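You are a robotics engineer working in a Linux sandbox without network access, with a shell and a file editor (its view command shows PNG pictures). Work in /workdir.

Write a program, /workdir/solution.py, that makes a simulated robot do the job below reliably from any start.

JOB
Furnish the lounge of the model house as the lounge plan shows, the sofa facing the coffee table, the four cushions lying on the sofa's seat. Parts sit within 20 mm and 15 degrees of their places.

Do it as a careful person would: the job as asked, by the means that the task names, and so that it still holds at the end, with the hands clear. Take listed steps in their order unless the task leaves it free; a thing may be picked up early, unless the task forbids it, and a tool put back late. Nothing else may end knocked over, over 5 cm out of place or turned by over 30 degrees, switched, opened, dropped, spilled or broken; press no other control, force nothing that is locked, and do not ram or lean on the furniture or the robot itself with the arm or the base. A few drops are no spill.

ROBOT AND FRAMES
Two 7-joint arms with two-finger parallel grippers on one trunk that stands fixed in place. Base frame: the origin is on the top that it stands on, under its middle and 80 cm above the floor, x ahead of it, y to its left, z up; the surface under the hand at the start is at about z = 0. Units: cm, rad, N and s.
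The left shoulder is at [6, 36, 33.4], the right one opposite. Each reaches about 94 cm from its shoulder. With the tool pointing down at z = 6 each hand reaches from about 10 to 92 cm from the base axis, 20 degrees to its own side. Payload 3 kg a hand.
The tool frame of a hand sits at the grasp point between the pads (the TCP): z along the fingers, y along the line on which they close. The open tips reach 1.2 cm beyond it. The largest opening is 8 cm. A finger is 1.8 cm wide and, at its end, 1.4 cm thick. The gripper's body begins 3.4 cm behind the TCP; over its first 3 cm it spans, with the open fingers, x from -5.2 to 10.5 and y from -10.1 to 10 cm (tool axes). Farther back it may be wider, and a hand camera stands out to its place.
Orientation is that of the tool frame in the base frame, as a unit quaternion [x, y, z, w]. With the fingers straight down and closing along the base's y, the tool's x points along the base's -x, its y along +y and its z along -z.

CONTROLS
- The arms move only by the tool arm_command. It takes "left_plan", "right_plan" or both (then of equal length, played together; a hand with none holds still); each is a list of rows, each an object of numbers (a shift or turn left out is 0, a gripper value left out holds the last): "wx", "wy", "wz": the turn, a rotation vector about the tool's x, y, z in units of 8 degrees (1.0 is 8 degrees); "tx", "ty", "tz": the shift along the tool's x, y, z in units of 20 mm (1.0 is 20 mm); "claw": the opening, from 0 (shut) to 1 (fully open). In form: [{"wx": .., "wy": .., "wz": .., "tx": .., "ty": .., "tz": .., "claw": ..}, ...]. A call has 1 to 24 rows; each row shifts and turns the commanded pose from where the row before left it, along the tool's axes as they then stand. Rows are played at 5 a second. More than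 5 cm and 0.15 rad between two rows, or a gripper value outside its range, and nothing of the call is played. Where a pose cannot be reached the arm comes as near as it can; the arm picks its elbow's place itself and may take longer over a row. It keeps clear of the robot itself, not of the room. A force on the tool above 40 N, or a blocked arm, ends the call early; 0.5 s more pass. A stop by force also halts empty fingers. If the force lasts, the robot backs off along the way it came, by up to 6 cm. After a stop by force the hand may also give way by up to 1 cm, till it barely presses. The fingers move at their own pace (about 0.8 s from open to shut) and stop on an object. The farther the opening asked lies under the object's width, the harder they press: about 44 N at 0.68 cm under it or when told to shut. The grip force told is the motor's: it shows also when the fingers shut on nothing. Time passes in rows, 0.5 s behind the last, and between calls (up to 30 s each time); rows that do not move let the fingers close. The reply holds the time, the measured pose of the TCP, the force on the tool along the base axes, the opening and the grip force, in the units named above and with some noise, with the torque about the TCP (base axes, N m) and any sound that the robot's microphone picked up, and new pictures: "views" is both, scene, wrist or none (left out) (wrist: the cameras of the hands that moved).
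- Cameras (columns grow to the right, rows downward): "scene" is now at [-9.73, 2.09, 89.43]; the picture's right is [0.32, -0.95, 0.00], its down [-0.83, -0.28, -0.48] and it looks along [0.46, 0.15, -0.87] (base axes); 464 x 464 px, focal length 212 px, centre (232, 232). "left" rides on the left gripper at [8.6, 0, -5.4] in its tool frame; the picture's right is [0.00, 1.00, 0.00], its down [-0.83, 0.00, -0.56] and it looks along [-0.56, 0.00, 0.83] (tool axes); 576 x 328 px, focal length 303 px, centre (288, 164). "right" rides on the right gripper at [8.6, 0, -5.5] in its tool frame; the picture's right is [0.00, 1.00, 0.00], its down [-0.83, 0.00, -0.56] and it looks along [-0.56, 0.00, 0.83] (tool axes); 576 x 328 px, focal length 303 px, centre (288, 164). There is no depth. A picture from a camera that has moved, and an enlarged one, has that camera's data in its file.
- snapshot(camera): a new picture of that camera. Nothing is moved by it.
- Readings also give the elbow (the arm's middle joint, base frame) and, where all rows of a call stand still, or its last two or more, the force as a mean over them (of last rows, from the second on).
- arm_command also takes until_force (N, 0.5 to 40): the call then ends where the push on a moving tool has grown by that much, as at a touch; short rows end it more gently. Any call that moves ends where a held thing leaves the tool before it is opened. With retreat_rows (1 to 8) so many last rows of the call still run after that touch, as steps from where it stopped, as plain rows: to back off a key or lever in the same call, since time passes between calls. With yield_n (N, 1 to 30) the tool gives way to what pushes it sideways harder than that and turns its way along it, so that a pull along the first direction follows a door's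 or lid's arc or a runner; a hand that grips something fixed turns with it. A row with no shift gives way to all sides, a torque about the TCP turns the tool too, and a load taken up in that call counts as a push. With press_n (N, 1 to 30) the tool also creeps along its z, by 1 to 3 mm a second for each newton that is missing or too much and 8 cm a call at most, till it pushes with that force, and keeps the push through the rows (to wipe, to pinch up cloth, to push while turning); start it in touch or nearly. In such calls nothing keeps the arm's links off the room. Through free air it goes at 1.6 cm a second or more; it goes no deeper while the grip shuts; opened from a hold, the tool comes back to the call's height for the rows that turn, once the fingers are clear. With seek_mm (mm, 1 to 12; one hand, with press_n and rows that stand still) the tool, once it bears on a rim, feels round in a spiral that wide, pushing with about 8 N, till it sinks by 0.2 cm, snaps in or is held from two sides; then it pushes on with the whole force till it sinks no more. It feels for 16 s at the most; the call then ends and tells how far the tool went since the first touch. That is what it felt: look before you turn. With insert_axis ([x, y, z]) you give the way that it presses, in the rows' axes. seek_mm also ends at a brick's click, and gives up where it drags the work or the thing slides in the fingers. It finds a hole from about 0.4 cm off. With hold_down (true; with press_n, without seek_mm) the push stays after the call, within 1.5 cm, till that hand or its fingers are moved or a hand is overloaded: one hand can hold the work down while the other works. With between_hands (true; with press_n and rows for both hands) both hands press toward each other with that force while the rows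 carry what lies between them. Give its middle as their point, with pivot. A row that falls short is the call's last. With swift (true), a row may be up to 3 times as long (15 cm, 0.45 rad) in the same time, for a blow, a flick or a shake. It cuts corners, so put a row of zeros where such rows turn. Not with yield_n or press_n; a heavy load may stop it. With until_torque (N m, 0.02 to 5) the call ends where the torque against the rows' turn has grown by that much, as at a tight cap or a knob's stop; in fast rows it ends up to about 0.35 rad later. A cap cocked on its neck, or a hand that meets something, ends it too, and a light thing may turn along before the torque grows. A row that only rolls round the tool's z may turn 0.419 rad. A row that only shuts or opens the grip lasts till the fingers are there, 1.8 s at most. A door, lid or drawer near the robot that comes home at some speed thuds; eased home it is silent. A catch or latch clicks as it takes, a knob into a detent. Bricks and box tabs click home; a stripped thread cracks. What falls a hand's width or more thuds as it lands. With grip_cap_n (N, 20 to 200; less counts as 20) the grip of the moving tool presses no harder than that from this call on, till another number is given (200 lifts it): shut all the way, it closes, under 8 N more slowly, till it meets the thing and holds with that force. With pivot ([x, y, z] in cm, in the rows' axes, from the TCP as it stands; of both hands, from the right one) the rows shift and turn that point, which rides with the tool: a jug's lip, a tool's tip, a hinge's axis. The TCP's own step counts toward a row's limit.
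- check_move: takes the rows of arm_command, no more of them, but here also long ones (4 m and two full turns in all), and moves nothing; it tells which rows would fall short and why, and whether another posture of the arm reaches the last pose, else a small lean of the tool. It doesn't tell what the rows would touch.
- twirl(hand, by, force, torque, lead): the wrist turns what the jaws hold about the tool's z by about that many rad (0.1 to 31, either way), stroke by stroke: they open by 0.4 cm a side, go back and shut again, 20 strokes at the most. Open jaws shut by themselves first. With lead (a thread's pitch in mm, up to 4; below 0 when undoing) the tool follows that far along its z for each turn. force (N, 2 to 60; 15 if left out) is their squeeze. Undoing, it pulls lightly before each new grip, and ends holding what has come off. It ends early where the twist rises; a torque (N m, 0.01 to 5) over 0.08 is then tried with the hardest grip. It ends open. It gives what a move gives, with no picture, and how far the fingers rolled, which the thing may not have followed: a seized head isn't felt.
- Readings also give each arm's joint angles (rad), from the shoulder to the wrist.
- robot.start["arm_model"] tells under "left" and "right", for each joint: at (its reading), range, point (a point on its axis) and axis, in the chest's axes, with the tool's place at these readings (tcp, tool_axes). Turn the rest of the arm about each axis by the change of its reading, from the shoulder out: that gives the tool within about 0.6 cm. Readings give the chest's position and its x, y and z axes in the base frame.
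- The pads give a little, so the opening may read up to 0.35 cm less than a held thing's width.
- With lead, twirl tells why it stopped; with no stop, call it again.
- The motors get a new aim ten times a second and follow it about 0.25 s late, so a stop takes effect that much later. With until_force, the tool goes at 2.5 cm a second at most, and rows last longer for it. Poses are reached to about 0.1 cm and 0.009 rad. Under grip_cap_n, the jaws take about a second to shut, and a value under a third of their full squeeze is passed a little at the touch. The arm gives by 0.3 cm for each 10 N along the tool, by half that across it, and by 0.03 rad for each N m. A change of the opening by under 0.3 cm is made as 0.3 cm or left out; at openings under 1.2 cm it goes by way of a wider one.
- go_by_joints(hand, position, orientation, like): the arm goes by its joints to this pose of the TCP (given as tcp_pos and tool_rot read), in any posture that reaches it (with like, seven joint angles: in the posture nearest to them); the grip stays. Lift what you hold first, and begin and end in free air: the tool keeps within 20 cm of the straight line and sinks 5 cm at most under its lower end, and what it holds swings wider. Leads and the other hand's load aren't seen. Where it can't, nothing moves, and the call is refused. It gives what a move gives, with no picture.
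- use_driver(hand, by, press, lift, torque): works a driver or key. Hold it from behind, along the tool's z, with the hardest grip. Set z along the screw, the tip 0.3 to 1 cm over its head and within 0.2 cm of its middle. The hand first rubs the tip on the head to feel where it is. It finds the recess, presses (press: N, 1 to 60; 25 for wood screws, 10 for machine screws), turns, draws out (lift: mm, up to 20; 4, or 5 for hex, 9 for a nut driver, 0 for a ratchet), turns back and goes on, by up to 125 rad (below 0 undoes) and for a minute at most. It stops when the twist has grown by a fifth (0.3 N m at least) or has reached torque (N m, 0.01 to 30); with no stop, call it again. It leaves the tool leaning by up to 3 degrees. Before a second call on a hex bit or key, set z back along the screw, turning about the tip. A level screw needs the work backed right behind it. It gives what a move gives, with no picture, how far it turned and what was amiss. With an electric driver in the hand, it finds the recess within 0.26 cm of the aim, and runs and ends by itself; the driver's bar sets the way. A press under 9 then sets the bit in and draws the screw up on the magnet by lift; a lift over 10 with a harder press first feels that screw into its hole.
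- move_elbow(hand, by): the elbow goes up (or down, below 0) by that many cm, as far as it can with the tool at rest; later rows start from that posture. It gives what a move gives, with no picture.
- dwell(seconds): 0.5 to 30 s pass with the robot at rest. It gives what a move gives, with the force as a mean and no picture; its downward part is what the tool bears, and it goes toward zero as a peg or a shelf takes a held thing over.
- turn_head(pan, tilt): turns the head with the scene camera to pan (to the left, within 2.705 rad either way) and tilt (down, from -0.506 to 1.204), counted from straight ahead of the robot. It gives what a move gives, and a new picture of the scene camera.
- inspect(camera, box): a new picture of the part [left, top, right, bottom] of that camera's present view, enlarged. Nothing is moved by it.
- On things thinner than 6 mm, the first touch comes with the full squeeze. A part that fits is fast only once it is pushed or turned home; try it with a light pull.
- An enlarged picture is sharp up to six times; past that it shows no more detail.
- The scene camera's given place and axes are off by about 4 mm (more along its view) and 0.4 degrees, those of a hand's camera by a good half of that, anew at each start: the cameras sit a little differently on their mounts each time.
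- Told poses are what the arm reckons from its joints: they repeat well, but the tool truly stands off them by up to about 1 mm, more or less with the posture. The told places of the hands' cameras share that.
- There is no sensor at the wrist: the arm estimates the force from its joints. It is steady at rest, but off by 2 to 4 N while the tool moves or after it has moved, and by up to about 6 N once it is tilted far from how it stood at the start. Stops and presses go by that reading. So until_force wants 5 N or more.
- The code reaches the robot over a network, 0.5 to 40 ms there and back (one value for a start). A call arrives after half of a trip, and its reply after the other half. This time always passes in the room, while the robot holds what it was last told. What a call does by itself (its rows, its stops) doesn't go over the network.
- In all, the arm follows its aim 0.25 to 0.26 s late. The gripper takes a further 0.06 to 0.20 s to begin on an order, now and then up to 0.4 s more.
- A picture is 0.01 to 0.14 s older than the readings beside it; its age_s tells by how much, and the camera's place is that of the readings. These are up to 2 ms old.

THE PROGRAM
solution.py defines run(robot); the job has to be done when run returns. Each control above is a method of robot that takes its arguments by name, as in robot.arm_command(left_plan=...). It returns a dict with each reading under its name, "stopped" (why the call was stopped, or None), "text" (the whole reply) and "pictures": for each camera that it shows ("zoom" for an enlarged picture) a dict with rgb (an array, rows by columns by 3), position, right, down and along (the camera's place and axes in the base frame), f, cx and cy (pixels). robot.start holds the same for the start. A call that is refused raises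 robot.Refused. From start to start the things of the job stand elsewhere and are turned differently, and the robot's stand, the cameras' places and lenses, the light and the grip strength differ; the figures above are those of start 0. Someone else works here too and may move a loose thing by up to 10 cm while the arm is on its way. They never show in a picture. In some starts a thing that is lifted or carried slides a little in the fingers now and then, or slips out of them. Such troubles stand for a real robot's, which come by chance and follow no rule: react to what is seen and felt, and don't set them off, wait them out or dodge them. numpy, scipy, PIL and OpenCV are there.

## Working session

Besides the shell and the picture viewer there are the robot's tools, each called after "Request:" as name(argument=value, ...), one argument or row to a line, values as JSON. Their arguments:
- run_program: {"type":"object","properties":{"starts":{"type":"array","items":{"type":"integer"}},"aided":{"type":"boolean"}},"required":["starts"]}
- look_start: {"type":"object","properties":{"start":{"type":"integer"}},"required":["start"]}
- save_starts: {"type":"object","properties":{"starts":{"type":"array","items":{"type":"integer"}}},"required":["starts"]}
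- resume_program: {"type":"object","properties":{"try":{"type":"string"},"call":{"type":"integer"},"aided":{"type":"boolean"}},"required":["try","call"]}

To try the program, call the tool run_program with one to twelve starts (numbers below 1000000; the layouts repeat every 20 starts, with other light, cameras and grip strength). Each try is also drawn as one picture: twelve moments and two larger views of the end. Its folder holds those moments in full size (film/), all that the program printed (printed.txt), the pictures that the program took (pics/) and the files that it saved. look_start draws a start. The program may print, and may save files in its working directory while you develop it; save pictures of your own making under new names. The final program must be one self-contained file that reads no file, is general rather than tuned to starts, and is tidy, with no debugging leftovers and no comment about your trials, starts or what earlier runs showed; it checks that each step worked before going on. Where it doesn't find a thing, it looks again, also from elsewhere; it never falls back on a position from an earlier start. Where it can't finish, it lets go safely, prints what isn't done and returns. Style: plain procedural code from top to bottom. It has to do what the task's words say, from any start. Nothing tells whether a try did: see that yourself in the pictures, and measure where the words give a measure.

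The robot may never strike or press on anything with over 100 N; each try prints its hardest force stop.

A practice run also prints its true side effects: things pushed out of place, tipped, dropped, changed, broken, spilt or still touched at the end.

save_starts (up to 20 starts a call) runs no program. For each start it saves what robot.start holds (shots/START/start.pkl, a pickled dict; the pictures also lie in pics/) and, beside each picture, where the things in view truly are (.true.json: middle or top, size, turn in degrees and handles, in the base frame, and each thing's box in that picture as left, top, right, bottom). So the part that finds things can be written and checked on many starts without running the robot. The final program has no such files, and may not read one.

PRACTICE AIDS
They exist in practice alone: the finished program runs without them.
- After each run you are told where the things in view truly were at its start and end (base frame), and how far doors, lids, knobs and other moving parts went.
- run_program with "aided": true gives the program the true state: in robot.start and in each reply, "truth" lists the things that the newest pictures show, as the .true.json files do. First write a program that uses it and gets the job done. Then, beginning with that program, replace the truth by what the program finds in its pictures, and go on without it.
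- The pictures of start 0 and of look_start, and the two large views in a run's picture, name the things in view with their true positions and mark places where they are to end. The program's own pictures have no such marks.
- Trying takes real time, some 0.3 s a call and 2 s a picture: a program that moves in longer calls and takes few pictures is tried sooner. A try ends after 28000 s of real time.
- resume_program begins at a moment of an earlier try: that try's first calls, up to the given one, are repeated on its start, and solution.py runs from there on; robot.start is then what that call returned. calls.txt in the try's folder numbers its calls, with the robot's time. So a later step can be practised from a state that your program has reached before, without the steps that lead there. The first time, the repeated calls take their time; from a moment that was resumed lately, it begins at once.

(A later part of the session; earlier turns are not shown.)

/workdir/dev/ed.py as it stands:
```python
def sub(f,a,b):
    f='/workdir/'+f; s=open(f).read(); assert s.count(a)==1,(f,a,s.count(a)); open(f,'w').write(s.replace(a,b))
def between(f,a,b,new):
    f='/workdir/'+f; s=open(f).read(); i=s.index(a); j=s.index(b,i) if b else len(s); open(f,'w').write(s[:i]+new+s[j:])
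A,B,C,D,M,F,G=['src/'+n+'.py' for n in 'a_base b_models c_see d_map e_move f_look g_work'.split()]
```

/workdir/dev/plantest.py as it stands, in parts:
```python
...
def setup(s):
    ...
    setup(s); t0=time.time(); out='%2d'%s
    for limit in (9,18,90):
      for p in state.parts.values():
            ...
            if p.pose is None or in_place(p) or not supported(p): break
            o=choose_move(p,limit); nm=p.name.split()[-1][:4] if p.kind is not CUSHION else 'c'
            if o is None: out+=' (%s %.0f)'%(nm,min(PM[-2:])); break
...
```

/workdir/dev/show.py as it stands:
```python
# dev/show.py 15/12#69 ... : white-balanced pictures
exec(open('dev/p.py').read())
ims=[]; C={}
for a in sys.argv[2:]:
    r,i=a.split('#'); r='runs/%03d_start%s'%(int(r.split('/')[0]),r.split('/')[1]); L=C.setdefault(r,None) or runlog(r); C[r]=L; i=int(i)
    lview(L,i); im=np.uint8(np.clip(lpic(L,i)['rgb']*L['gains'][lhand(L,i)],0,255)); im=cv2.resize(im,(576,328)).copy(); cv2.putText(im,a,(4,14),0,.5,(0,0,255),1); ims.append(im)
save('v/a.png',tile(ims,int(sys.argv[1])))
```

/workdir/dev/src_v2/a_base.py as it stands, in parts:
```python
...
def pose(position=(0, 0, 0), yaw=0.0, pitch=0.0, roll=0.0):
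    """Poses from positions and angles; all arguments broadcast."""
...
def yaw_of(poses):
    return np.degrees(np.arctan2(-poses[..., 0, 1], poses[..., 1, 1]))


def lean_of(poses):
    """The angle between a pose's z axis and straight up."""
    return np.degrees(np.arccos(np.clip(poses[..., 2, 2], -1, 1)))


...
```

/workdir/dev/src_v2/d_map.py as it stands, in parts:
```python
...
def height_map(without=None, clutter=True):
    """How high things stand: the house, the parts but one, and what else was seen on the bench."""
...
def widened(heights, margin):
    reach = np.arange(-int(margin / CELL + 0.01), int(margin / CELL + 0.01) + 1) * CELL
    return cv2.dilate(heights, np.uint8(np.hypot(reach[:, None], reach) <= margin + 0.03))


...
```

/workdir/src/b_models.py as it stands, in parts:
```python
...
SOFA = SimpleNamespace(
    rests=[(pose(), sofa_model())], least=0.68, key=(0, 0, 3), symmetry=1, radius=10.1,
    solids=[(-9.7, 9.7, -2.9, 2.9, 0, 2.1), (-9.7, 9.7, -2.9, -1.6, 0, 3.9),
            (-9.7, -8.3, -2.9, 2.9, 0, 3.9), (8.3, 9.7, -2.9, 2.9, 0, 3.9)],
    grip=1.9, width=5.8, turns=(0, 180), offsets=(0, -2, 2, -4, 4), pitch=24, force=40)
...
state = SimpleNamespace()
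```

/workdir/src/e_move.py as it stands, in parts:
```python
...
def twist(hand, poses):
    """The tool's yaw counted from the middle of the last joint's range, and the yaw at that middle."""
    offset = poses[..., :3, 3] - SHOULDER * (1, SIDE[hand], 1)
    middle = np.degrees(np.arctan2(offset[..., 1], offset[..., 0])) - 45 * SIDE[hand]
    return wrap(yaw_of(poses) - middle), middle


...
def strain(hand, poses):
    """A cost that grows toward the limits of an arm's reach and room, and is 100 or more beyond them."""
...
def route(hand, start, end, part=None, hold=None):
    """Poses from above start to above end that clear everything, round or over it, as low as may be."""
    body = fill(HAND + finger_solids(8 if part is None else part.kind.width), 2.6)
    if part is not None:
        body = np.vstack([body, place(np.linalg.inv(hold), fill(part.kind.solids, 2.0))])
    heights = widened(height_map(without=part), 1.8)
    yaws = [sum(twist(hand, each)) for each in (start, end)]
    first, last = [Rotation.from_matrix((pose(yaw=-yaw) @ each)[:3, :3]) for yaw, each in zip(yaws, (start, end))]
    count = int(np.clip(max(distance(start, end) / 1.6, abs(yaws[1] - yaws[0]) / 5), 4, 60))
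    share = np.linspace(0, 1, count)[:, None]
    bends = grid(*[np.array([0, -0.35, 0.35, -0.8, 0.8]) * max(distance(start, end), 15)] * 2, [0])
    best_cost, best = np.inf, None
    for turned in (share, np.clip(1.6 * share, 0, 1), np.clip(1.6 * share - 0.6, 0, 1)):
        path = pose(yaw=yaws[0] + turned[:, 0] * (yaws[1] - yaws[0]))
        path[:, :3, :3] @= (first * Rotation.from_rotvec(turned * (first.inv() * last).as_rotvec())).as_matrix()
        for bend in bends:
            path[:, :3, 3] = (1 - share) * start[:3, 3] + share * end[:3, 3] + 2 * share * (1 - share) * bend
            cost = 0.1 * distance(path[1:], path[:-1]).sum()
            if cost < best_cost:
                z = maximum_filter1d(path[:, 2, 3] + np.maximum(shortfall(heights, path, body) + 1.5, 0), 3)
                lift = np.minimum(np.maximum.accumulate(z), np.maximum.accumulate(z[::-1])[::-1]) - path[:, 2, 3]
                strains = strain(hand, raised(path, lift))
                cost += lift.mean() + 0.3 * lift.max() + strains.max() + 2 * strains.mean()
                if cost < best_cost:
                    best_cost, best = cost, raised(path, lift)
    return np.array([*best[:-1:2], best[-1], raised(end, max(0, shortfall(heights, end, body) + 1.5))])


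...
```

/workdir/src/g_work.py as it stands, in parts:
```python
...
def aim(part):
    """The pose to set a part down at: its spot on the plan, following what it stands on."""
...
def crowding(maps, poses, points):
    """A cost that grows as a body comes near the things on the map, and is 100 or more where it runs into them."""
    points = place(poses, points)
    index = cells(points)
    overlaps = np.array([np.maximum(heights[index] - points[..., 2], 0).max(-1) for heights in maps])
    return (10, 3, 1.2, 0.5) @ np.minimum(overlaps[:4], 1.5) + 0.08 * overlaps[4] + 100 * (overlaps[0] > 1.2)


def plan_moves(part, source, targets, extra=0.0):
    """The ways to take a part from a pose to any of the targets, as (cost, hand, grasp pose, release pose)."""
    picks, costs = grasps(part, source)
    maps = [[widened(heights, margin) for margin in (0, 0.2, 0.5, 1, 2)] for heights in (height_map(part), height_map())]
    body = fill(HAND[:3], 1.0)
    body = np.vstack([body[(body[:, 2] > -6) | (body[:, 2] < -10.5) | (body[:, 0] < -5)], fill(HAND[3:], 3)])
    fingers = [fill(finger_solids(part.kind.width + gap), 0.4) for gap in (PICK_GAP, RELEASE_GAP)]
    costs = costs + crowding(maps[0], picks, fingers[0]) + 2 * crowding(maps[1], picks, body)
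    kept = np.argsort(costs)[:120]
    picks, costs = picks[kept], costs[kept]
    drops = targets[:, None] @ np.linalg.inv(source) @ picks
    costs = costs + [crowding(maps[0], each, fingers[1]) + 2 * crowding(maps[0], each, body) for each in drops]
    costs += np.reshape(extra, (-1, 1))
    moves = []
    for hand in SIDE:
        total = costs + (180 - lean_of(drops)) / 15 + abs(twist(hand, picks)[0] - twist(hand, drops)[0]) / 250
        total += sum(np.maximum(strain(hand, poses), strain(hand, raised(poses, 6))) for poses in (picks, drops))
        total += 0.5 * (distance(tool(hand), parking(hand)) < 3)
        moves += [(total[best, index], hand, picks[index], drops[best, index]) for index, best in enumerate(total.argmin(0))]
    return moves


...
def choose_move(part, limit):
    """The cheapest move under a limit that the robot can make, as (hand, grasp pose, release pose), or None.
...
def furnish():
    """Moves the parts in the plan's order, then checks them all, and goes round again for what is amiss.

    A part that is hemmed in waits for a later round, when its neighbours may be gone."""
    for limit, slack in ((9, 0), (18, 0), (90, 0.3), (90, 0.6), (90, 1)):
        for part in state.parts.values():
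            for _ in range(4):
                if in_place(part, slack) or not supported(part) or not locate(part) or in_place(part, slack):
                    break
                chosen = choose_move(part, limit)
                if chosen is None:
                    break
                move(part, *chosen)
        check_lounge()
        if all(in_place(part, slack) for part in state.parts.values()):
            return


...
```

```bash
cd /workdir && cat > /tmp/a.py <<'E'
__name__='x'
exec(open('dev/plantest.py').read())
reachable=lambda *a: True; make_way=lambda h: None
setup(16)
for n in ('lamp','sofa'): p=state.parts[n]; p.pose=aim(p)
p=state.parts['back grey cushion']
h,g,r=choose_move(p,9); print(h,g[:3,3].round(1),yaw_of(g),r[:3,3].round(1),yaw_of(r),lean_of(r), twist(h,g),twist(h,r))
P=route(h,g,r,p,np.linalg.inv(p.pose)@g)
for x in P: print(x[:3,3].round(1),round(yaw_of(x)),strain(h,x[None]).round(1))
E
python3 /tmp/a.py
```

```text
left [ 19.4 -23.2   1.4] -151.00000000000003 [46.  17.2  4.7] -90.00000000000003 167.99999999999997 (np.float64(-28.75405800495608), np.float64(-122.24594199504395)) (np.float64(-19.8499445584323), np.float64(-70.15005544156773))
[ 19.4 -23.2   3.3] -151 [0.]
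[ 21.2 -25.4   3.7] -147 [0.]
[ 23.1 -26.9   3.7] -143 [0.]
[ 24.9 -27.6   3.7] -138 [0.]
[ 26.7 -27.6   3.7] -134 [0.]
[ 28.6 -26.8   4.6] -130 [0.]
[ 30.4 -25.3   5. ] -126 [0.]
[ 32.2 -23.1   5. ] -122 [0.]
[ 34.1 -20.1   6.6] -117 [0.]
[ 35.9 -16.4   6.6] -113 [0.]
[ 37.7 -11.9   7.8] -109 [0.]
[39.6 -6.7  7.8] -105 [0.]
[41.4 -0.8  7.8] -101 [0.]
[43.2  5.8  8.2] -96 [0.]
[45.1 13.2 39.9] -92 [0.]
[46.  17.2 39.9] -90 [0.]
[46.  17.2 39.9] -90 [0.]
```

```bash
cd /workdir && python3 - <<'E'
exec(open('/workdir/dev/ed.py').read())
sub(G,'(0, 0.2, 0.5, 1, 2)] for','(0, 0.2, 0.5, 0.9, 1.4)] for')
sub(G,'0.08 * overlaps[4]','0.12 * overlaps[4]')
sub(M,'heights = widened(height_map(without=part), 1.8)','heights = widened(height_map(without=part), 1.8 if part is None else 1.2)')
sub(G,'chosen = choose_move(part, limit)','chosen = choose_move(part, 90 if part.kind is SOFA else limit)')
sub(G,'((9, 0), (18, 0),','((10, 0), (20, 0),')
sub('dev/plantest.py','choose_move(p,limit)','choose_move(p,90 if p.kind is SOFA else limit)')
sub('dev/plantest.py','(9,18,90)','(10,20,90)')
E
(python3 dev/plantest.py 1 6 9 10 > /tmp/p1.txt 2>&1 & python3 dev/plantest.py 11 12 14 16 > /tmp/p2.txt 2>&1; wait); cat /tmp/p1.txt /tmp/p2.txt; dev/build.sh debug
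```

```text
 1 lamp:r2 sofa:r1 (c 21) c:l6 c:l2 c:r5 cons:l5^9 palm:r1 tabl:l1 c>:r12/12 c:l3 t 15
 6 lamp:l2^9 sofa>:l9/12 sofa:l2 c:l4 c:l5/12 c:l4 c:l9/12 cons:r8/12 palm:l0 tabl:l1 t 14
 9 lamp>:r6 lamp:l2^9 sofa>:l14/24 sofa:l4 c:l3 c:l5 c:l5/12 c:l10/24 cons:l6/12 palm:l3 tabl:l2 t 17
10 lamp:l2 sofa:r9/24 c>:r7 c:l3 c:l2 c:l3 c:l4/12 cons:l4 (palm 11) tabl:l1 palm>:r11/5 palm>:l6/29 palm:l1 t 20
11 lamp:l3/12 sofa:l10/12^18 c>:r7 c:l2 c>:r7 c:l3 c:l4 c:l7/12 cons:l7/12 palm:l4 tabl:l1^10 t 16
12 lamp:r2 sofa:r1 c:l4 c:l4 c:l3 (c 13) cons:l7^9 palm:l0 tabl:l1 c>:l12/12 c:r3 t 15
14 lamp>:l4 lamp:r1 sofa:r1 c:l3 c:l2 c:l10/12 c:l6/12 cons:l9/12 palm:l2 tabl:l1 t 15
16 lamp:r3/12 sofa:r1 c:l10/36 c>:l8/12 c:r3 c:l2 (c 16) cons:l4 palm:l1 tabl:l1 c>:l15 c:r3 t 16
1128 solution.py
```

Request:
run_program(
  starts=[4,9,12,13,6,17],
  aided=true,
)

```text
start 4: the program ran to its end; ended at 841 s after 564 calls; force stops 0; side effects: none; picture: runs/017_start4/film.png
truly, at the start (base frame, cm): miniature grey sofa middle [30.0, 28.0, 3.2], turned 0.0 degrees; miniature console table middle [35.0, -16.2, 1.9], turned -92.0 degrees; miniature floor lamp middle [42.4, -25.6, 4.2], turned 79.0 degrees; miniature coffee table middle [35.1, -21.5, 1.1], turned -90.0 degrees; keep box lid middle [65.5, -35.0, 5.9], turned to -0.0 degrees (shut 0.0, open 105.0); wooden keep box middle [66.0, -35.0, 2.8], turned -90.0 degrees; floor veneer strip middle [52.0, -35.7, 0.1], turned 2.0 degrees; floor veneer strip middle [52.0, -32.5, 0.1], turned 0.0 degrees; resin armchair print middle [48.5, -46.1, 2.2], turned 0.0 degrees; sanding block middle [66.0, -48.5, 1.5], turned 0.0 degrees; miniature armchair middle [48.0, -24.5, 1.8], turned -10.0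 degrees; model house middle [45.0, 26.0, 20.6], turned -90.0 degrees; steel drip tray middle [48.5, -49.6, 0.6], turned -90.0 degrees; resin footstool print middle [48.5, -53.6, 1.5], turned 0.0 degrees; miniature rug middle [62.4, -18.8, 0.1], its own corners [[55.4, -13.4, 0.1], [55.3, -23.2, 0.1], [69.2, -24.0, 0.1], [69.3, -14.2, 0.1]], 100% lying open; soft dusting brush middle [37.5, -39.6, 0.5], turned -1.0 degrees
truly, at the end (base frame, cm): miniature grey sofa middle [44.2, 16.0, 3.2], turned -91.0 degrees; miniature cushion middle [49.9, 17.2, 3.7], turned -1.0 degrees; miniature cushion middle [42.1, 17.3, 3.7], turned 0.0 degrees; miniature cushion middle [45.9, 17.8, 3.7], turned 89.0 degrees; miniature cushion middle [38.5, 17.3, 3.7], turned 0.0 degrees; miniature console table middle [43.8, 9.6, 3.1], turned -90.0 degrees; miniature potted palm middle [47.3, 9.6, 6.0], turned -86.0 degrees; miniature floor lamp middle [54.1, 9.3, 5.4], turned -90.0 degrees; miniature coffee table middle [44.0, 24.4, 2.3], turned -90.0 degrees; curing box door middle [51.0, -69.6, 15.2], turned to 0.0 degrees (shut 0.0, open 115.0); engraver hood middle [38.9, 93.0, 26.3], turned to -0.0 degrees (shut 0.0, open 135.0); grey paint pot lid middle [39.5, -65.0, 5.4], turned -90.0 degrees; right work clamp middle [46.8, 84.8, 12.0], turned to 90.0 degrees (shut 0.0, open 90.0)
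truly, parts that move: keep box lid turns from 0 (shut) to 105 (open) degrees: -0 at the start, -0 to -0 on the way, -0 at the end; curing box door turns from 0 (shut) to 115 (open) degrees: 0 at the start, 0 to 0 on the way, 0 at the end; engraver hood turns from 0 (shut) to 135 (open) degrees: -0 at the start, -0 to -0 on the way, -0 at the end; right work clamp turns from 0 (shut) to 90 (open) degrees: 90 at the start, 90 to 90 on the way, 90 at the end; miniature lamp switch slides from 0 (shut) to 4 (open) mm: 0 at the start, 0 to 0 on the way, 0 at the end
The lounge is furnished as the plan shows.

start 9: the program ran to its end; ended at 1667 s after 1192 calls; force stops 0; side effects: none; picture: runs/017_start9/film.png
truly, at the start (base frame, cm): miniature grey sofa middle [25.0, 53.0, 3.2], turned 0.0 degrees; miniature console table middle [30.8, 10.3, 1.9], turned -94.0 degrees; miniature floor lamp middle [20.6, 12.0, 4.2], turned 78.0 degrees; miniature coffee table middle [33.4, 2.3, 1.1], turned 84.0 degrees; keep box lid middle [60.6, -10.0, 5.9], turned to -0.0 degrees (shut 0.0, open 105.0); miniature rug middle [57.4, 6.2, 0.1], its own corners [[50.4, 11.6, 0.1], [50.3, 1.8, 0.1], [64.2, 1.0, 0.1], [64.3, 10.8, 0.1]], 100% lying open; miniature box tree middle [54.7, 41.3, 12.8], turned -90.0 degrees; miniature armchair middle [42.5, 8.5, 1.8], turned 5.0 degrees; model house middle [40.0, 51.0, 20.6], turned -90.0 degrees; miniature armchair middle [43.0, 0.5, 1.8], turned -10.0 degrees; wooden keep box middle [61.0, -10.0, 2.8], turned -90.0 degrees; miniature dining table middle [37.8, 69.4, 3.4], turned -90.0 degrees; floor veneer strip middle [47.0, -7.5, 0.1], turned 0.0 degrees; miniature dining chair middle [40.9, 65.9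, 3.5], turned -91.0 degrees; miniature dining chair middle [37.4, 66.0, 3.5], turned -90.0 degrees; miniature dining chair middle [34.0, 65.8, 3.5], turned -90.0 degrees
truly, at the end (base frame, cm): miniature grey sofa middle [38.9, 41.5, 3.2], turned -90.0 degrees; miniature cushion middle [32.9, 42.7, 3.7], turned -91.0 degrees; miniature cushion middle [40.7, 42.6, 3.7], turned 179.0 degrees; miniature cushion middle [36.7, 42.7, 3.7], turned -91.0 degrees; miniature cushion middle [44.5, 42.7, 3.7], turned -90.0 degrees; miniature console table middle [38.8, 35.3, 3.1], turned -89.0 degrees; miniature potted palm middle [42.5, 35.3, 6.0], turned -83.0 degrees; miniature floor lamp middle [49.0, 34.9, 5.4], turned -90.0 degrees; miniature coffee table middle [38.9, 49.4, 2.3], turned 90.0 degrees; curing box door middle [46.0, -44.6, 15.2], turned to 0.0 degrees (shut 0.0, open 115.0); miniature dining table middle [37.7, 69.9, 3.4], turned -90.0 degrees; miniature dining chair middle [33.9, 66.3, 3.5], turned -90.0 degrees; miniature dining chair middle [37.3, 66.5, 3.5], turned -89.0 degrees; miniature dining chair middle [40.8, 66.4, 3.5], turned -90.0 degrees
truly, parts that move: keep box lid turns from 0 (shut) to 105 (open) degrees: -0 at the start, -0 to -0 on the way, -0 at the end; curing box door turns from 0 (shut) to 115 (open) degrees: 0 at the start, 0 to 0 on the way, 0 at the end; miniature lamp switch slides from 0 (shut) to 4 (open) mm: 0 at the start, 0 to 0 on the way, 0 at the end
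The lounge is furnished as the plan shows.

start 12: the program ran to its end; ended at 648 s after 417 calls; force stops 0; side effects: none; picture: runs/017_start12/film.png
truly, at the start (base frame, cm): miniature grey sofa middle [30.0, 28.0, 3.2], turned 0.0 degrees; miniature console table middle [34.5, -13.7, 1.9], turned -85.0 degrees; miniature floor lamp middle [41.7, -32.1, 4.2], turned 156.0 degrees; miniature coffee table middle [39.3, -22.0, 1.1], turned -25.0 degrees; miniature box tree middle [59.7, 16.3, 12.8], turned -90.0 degrees; model house middle [45.0, 26.0, 20.6], turned -90.0 degrees; miniature log middle [58.7, 17.0, 4.4], turned -90.0 degrees; miniature log middle [58.9, 17.8, 4.7], turned -90.0 degrees; miniature log middle [59.0, 18.5, 4.4], turned -90.0 degrees; miniature log middle [59.0, 16.5, 3.4], turned -90.0 degrees; miniature log middle [58.7, 18.4, 3.5], turned -90.0 degrees; miniature log middle [58.7, 17.7, 3.4], turned -90.0 degrees; miniature log middle [58.9, 19.0, 3.4], turned -90.0 degrees; keep box lid middle [65.5, -35.0, 5.9], turned to -0.0 degrees (shut 0.0, open 105.0); resin armchair print middle [48.5, -46.1, 2.2], turned 0.0 degrees; curing box door middle [51.0, -69.6, 15.2], turned to 0.0 degrees (shut 0.0, open 115.0)
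truly, at the end (base frame, cm): miniature grey sofa middle [44.0, 15.5, 3.2], turned -89.0 degrees; miniature cushion middle [38.1, 17.0, 3.7], turned -90.0 degrees; miniature cushion middle [42.1, 17.4, 3.7], turned 1.0 degrees; miniature cushion middle [45.4, 17.1, 3.7], turned -89.0 degrees; miniature cushion middle [49.5, 17.0, 3.7], turned 91.0 degrees; miniature console table middle [43.8, 9.4, 3.1], turned -89.0 degrees; miniature potted palm middle [47.3, 9.5, 6.0], turned -81.0 degrees; miniature floor lamp middle [54.2, 9.1, 5.4], turned -89.0 degrees; miniature coffee table middle [43.9, 24.2, 2.3], turned 90.0 degrees; engraver hood middle [38.9, 93.0, 26.3], turned to -0.0 degrees (shut 0.0, open 135.0); curing box door middle [51.0, -69.6, 15.2], turned to 0.0 degrees (shut 0.0, open 115.0); grey paint pot lid middle [39.5, -65.0, 5.4], turned -90.0 degrees; right work clamp middle [46.8, 84.8, 12.0], turned to 90.0 degrees (shut 0.0, open 90.0)
truly, parts that move: keep box lid turns from 0 (shut) to 105 (open) degrees: -0 at the start, -0 to -0 on the way, -0 at the end; curing box door turns from 0 (shut) to 115 (open) degrees: 0 at the start, 0 to 0 on the way, 0 at the end; engraver hood turns from 0 (shut) to 135 (open) degrees: -0 at the start, -0 to -0 on the way, -0 at the end; right work clamp turns from 0 (shut) to 90 (open) degrees: 90 at the start, 90 to 90 on the way, 90 at the end; miniature lamp switch slides from 0 (shut) to 4 (open) mm: 0 at the start, 0 to 0 on the way, 0 at the end
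The lounge is furnished as the plan shows.

start 13: the program ran to its end; ended at 791 s after 546 calls; force stops 0; side effects: none; picture: runs/017_start13/film.png
truly, at the start (base frame, cm): miniature grey sofa middle [30.0, 28.0, 3.2], turned 0.0 degrees; miniature cushion middle [45.5, -30.5, 0.5], turned 117.0 degrees; miniature console table middle [37.1, -14.1, 1.9], turned -99.0 degrees; miniature floor lamp middle [27.5, -17.4, 4.2], turned -121.0 degrees; miniature coffee table middle [40.2, -24.2, 1.1], turned -92.0 degrees; miniature box tree middle [59.7, 16.3, 12.8], turned -90.0 degrees; miniature log middle [58.9, 17.8, 4.7], turned -90.0 degrees; miniature log middle [58.7, 17.0, 4.4], turned -90.0 degrees; model house middle [45.0, 26.0, 20.6], turned -90.0 degrees; miniature armchair middle [48.0, -24.5, 1.8], turned -10.0 degrees; miniature log middle [59.0, 18.5, 4.4], turned -90.0 degrees; miniature log middle [58.7, 18.4, 3.5], turned -90.0 degrees; miniature log middle [59.0, 16.5, 3.4], turned -90.0 degrees; miniature log middle [58.9, 19.0, 3.4], turned -90.0 degrees; miniature armchair middle [47.5, -16.5, 1.8], turned 5.0 degrees; keep box lid middle [65.6, -35.0, 5.9], turned to -0.0 degrees (shut 0.0, open 105.0)
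truly, at the end (base frame, cm): miniature grey sofa middle [44.0, 15.7, 3.2], turned -88.0 degrees; miniature cushion middle [38.1, 17.2, 3.7], turned 91.0 degrees; miniature cushion middle [41.7, 17.0, 3.7], turned 92.0 degrees; miniature cushion middle [45.7, 17.3, 3.7], turned -89.0 degrees; miniature cushion middle [49.6, 17.2, 3.7], turned -88.0 degrees; miniature console table middle [43.9, 9.5, 3.1], turned -90.0 degrees; miniature potted palm middle [47.4, 9.7, 6.0], turned -85.0 degrees; miniature floor lamp middle [54.3, 9.1, 5.4], turned -92.0 degrees; miniature coffee table middle [44.0, 24.0, 2.3], turned -90.0 degrees; engraver hood middle [38.9, 93.0, 26.3], turned to -0.0 degrees (shut 0.0, open 135.0); curing box door middle [51.0, -69.6, 15.2], turned to 0.0 degrees (shut 0.0, open 115.0); grey paint pot lid middle [39.5, -65.0, 5.4], turned -90.0 degrees
truly, parts that move: keep box lid turns from 0 (shut) to 105 (open) degrees: -0 at the start, -0 to -0 on the way, -0 at the end; engraver hood turns from 0 (shut) to 135 (open) degrees: -0 at the start, -0 to -0 on the way, -0 at the end; right work clamp turns from 0 (shut) to 90 (open) degrees: 90 at the start, 90 to 90 on the way, 90 at the end; curing box door turns from 0 (shut) to 115 (open) degrees: 0 at the start, 0 to 0 on the way, 0 at the end; miniature lamp switch slides from 0 (shut) to 4 (open) mm: 0 at the start, 0 to 0 on the way, 0 at the end
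The lounge is furnished as the plan shows.

start 6: the program ran to its end; ended at 916 s after 680 calls; force stops 1, the hardest at 40 N; side effects: none; picture: runs/017_start6/film.png
truly, at the start (base frame, cm): miniature grey sofa middle [30.0, 53.0, 3.2], turned 0.0 degrees; miniature cushion middle [50.0, -5.6, 0.4], turned -24.0 degrees; miniature console table middle [30.6, 9.9, 1.9], turned -81.0 degrees; miniature floor lamp middle [23.4, -3.3, 4.2], turned 88.0 degrees; miniature coffee table middle [39.6, 3.4, 1.1], turned -105.0 degrees; miniature box tree middle [59.7, 41.3, 12.8], turned -90.0 degrees; model house middle [45.0, 51.0, 20.6], turned -90.0 degrees; miniature log middle [58.9, 42.8, 4.7], turned -90.0 degrees; miniature log middle [58.7, 42.0, 4.4], turned -90.0 degrees; miniature log middle [59.0, 43.5, 4.4], turned -90.0 degrees; miniature log middle [58.7, 43.4, 3.5], turned -90.0 degrees; miniature log middle [59.0, 41.5, 3.4], turned -90.0 degrees; miniature log middle [58.9, 44.0, 3.4], turned -90.0 degrees; keep box lid middle [65.6, -10.0, 5.9], turned to -0.0 degrees (shut 0.0, open 105.0); miniature armchair middle [48.0, 0.5, 1.8], turned -10.0 degrees; miniature armchair middle [47.5, 8.5, 1.8], turned 5.0 degrees
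truly, at the end (base frame, cm): miniature grey sofa middle [44.0, 40.5, 3.2], turned -89.0 degrees; miniature cushion middle [37.9, 42.3, 3.7], turned 1.0 degrees; miniature cushion middle [41.9, 42.3, 3.7], turned -90.0 degrees; miniature cushion middle [45.8, 41.9, 3.7], turned -179.0 degrees; miniature cushion middle [49.6, 42.4, 3.7], turned 1.0 degrees; miniature console table middle [44.0, 34.4, 3.1], turned 90.0 degrees; miniature floor lamp middle [54.3, 34.0, 5.4], turned -88.0 degrees; miniature coffee table middle [43.9, 49.0, 2.3], turned -90.0 degrees; curing box door middle [51.0, -44.6, 15.2], turned to 0.0 degrees (shut 0.0, open 115.0); miniature dining table middle [42.8, 69.4, 3.4], turned -90.0 degrees; miniature dining chair middle [39.0, 65.8, 3.5], turned -90.0 degrees; miniature dining chair middle [42.4, 66.0, 3.5], turned -90.0 degrees
truly, parts that move: keep box lid turns from 0 (shut) to 105 (open) degrees: -0 at the start, -0 to -0 on the way, -0 at the end; curing box door turns from 0 (shut) to 115 (open) degrees: 0 at the start, 0 to 0 on the way, 0 at the end; miniature lamp switch slides from 0 (shut) to 4 (open) mm: 0 at the start, 0 to 0 on the way, 0 at the end
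Not done: palm

start 17: the program ran to its end; ended at 1296 s after 890 calls; force stops 0; side effects: none; picture: runs/017_start17/film.png
truly, at the start (base frame, cm): miniature grey sofa middle [30.0, 28.0, 3.2], turned 0.0 degrees; miniature console table middle [36.8, -13.5, 1.9], turned -90.0 degrees; miniature floor lamp middle [37.1, -35.1, 4.2], turned 18.0 degrees; miniature coffee table middle [49.5, -32.6, 1.1], turned 179.0 degrees; keep box lid middle [65.6, -35.0, 5.9], turned to -0.0 degrees (shut 0.0, open 105.0); miniature box tree middle [59.7, 16.3, 12.8], turned -90.0 degrees; wooden keep box middle [66.0, -35.0, 2.8], turned -90.0 degrees; floor veneer strip middle [52.0, -35.7, 0.1], turned 2.0 degrees; resin armchair print middle [48.5, -46.1, 2.2], turned 0.0 degrees; floor veneer strip middle [52.0, -32.5, 0.1], turned 0.0 degrees; miniature armchair middle [48.0, -24.5, 1.8], turned -10.0 degrees; sanding block middle [66.0, -48.5, 1.5], turned 0.0 degrees; steel drip tray middle [48.5, -49.6, 0.6], turned -90.0 degrees; soft dusting brush middle [37.5, -39.6, 0.5], turned -1.0 degrees; resin footstool print middle [48.5, -53.6, 1.5], turned 0.0 degrees; miniature log middle [58.9, 17.8, 4.7], turned -90.0 degrees
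truly, at the end (base frame, cm): miniature grey sofa middle [44.2, 15.8, 3.2], turned -90.0 degrees; miniature cushion middle [38.1, 17.1, 3.7], turned 90.0 degrees; miniature cushion middle [42.0, 17.6, 3.7], turned -179.0 degrees; miniature cushion middle [45.9, 17.1, 3.7], turned -90.0 degrees; miniature cushion middle [49.9, 17.1, 3.7], turned -180.0 degrees; miniature console table middle [44.0, 9.6, 3.1], turned -90.0 degrees; miniature potted palm middle [47.5, 9.8, 6.0], turned -91.0 degrees; miniature floor lamp middle [54.2, 9.2, 5.4], turned -97.0 degrees; miniature coffee table middle [44.0, -0.9, 2.3], turned 135.0 degrees; engraver hood middle [38.9, 93.0, 26.3], turned to -0.0 degrees (shut 0.0, open 135.0); curing box door middle [51.0, -69.6, 15.2], turned to 0.0 degrees (shut 0.0, open 115.0); grey paint pot lid middle [39.5, -65.0, 5.4], turned -90.0 degrees; right work clamp middle [46.8, 84.8, 12.0], turned to 90.0 degrees (shut 0.0, open 90.0)
truly, parts that move: keep box lid turns from 0 (shut) to 105 (open) degrees: -0 at the start, -0 to -0 on the way, -0 at the end; engraver hood turns from 0 (shut) to 135 (open) degrees: -0 at the start, -0 to -0 on the way, -0 at the end; right work clamp turns from 0 (shut) to 90 (open) degrees: 90 at the start, 90 to 90 on the way, 90 at the end; curing box door turns from 0 (shut) to 115 (open) degrees: 0 at the start, 0 to 0 on the way, 0 at the end; miniature lamp switch slides from 0 (shut) to 4 (open) mm: 0 at the start, 0 to 0 on the way, 0 at the end
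Not done: coffee table
```

```bash
cd /workdir; cat > dev/short.sh <<'E'
#!/bin/bash
# only what went wrong in a run
grep -a "STOP\|FAILED\|REJECTED\|NONE\|SOUND\|FELL\|BYJOINTS\|CHECK\|MOVED.*False\|carry False\|END" $1/log.txt | grep -v "as much as was asked" | sed 's/ the commanded pose.*//; s/arm_command stopped in //' | cut -c1-${W:-150} | head -${N:-25}
E
chmod +x dev/short.sh; for s in 6 17; do echo "== $s"; dev/short.sh runs/017_start$s; done; grep -a "palm" runs/017_start6/log.txt | cut -c1-150 | head -24
```

```text
== 6
[113] MOVED sofa False t=247 clock 181
[227]    STOP row 1 (left hand): the force on the tool passed its limit at 40 N (the readings are from after the stop);
[231]   pick FAILED w 7.96
[231] MOVED front grey cushion False t=382 clock 348
[254]   pick FAILED w 8.0
[254] MOVED front grey cushion False t=406 clock 383
[285] MOVED front grey cushion False t=443 clock 428
[374]   glance palm #86 0.14 err 0.84,-6.35,-0.15 yaw 21 lean 0/147 REJECTED
[374]   pick FAILED w 7.96
[374] MOVED palm False t=541 clock 549
[404]  plan palm direct/via [28.1, 19.5] NONE
[455]  plan palm direct/via [24.3, 30.7] NONE
[489]   pick FAILED w 8.0
[489] MOVED palm False t=656 clock 682
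[511]   pick FAILED w 7.96
[511] MOVED palm False t=675 clock 713
[522]  plan palm direct/via [136.0, 132.4] NONE
[556]   pick FAILED w 8.0
[556] MOVED palm False t=714 clock 767
[577]   pick FAILED w 8.0
[577] MOVED palm False t=730 clock 792
[598]   pick FAILED w 7.96
[598] MOVED palm False t=748 clock 817
[608]  plan palm direct/via [137.7, 133.0] NONE
[652]   pick FAILED w 8.0
== 17
[160] MOVED back blue cushion False t=310 clock 265
[378]   pick FAILED w 8.01
[378] MOVED coffee table False t=551 clock 583
[400]   pick FAILED w 8.01
[400] MOVED coffee table False t=572 clock 611
[422]   pick FAILED w 8.01
[422] MOVED coffee table False t=593 clock 641
[444]   pick FAILED w 7.98
[444] MOVED coffee table False t=614 clock 672
[478]   pick FAILED w 7.98
[478] MOVED coffee table False t=650 clock 724
[500]   pick FAILED w 7.98
[500] MOVED coffee table False t=667 clock 752
[521]   pick FAILED w 7.98
[521] MOVED coffee table False t=684 clock 781
[543]   pick FAILED w 7.98
[543] MOVED coffee table False t=702 clock 812
[577]   pick FAILED w 7.98
[577] MOVED coffee table False t=737 clock 862
[598]   pick FAILED w 7.98
[598] MOVED coffee table False t=754 clock 892
[619]   pick FAILED w 7.98
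[619] MOVED coffee table False t=771 clock 919
[640]   pick FAILED w 7.98
[640] MOVED coffee table False t=787 clock 947
[ 19]    search potted palm 0.64 err 0.07,-0.29,-0.05 yaw -2 lean 0/0; 0.39
[ 29]    search potted palm 0.62 err 0.06,-0.34,-0.05 yaw -0 lean 0/0; 0.36
[ 39]    search potted palm 0.63 err 0.23,-0.27,-0.05 yaw -7 lean 0/0; 0.50
[370]    search potted palm 0.83 err 0.07,-0.19,-0.05 yaw -4 lean 0/0; 0.39
[371]  plan palm direct/via [0.1, 3.0] left pick [37.7, -9.5, 1.4] yaw -60 lean 0 drop [47.6, 34.5, 6.2] yaw 0 lean 0
[374]   glance palm #86 0.14 err 0.84,-6.35,-0.15 yaw 21 lean 0/147 REJECTED
[374] MOVED palm False t=541 clock 549
[384]    search potted palm 
[394]    search potted palm 0.72 err 0.04,-0.20,-0.07 yaw 3 lean 75/77; 0.57
[404]    search potted palm 0.85 err 0.21,-0.04,-0.07 yaw 6 lean 75/77; 0.59
[404]  plan palm direct/via [28.1, 19.5] NONE
[455]    search potted palm 0.87 err 0.10,-0.14,-0.07 yaw 5 lean 75/77; 0.57
[455]  plan palm direct/via [24.3, 30.7] NONE
[475]    search potted palm 0.86 err 0.17,-0.10,-0.07 yaw 7 lean 75/77; 0.58
[478]  plan palm direct/via [18.9, 21.4] right pick [36.3, -0.9, 1.5] yaw 125 lean 27 drop [31.3, 5.7, 1.6] yaw 180 lean 48
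[482]   glance palm #121 0.64 err -0.10,-0.03,-0.07 yaw 2 lean 75/77 
[489] MOVED palm False t=656 clock 682
[499]    search potted palm 0.85 err 0.03,-0.02,-0.07 yaw 6 lean 75/77; 0.54
[500]  plan palm direct/via [125.9, 27.7] right pick [36.2, -0.9, 1.4] yaw 124 lean 15 drop [33.0, 7.0, 1.4] yaw 34 lean 15
[504]   glance palm #126 0.72 err -0.09,-0.12,-0.07 yaw 3 lean 75/77 
[511] MOVED palm False t=675 clock 713
[522]    search potted palm 0.84 err -0.00,-0.08,-0.07 yaw 4 lean 75/77; 0.56
[522]  plan palm direct/via [136.0, 132.4] NONE
[545]    search potted palm 0.86 err 0.13,-0.15,-0.07 yaw 7 lean 75/77; 0.72
```

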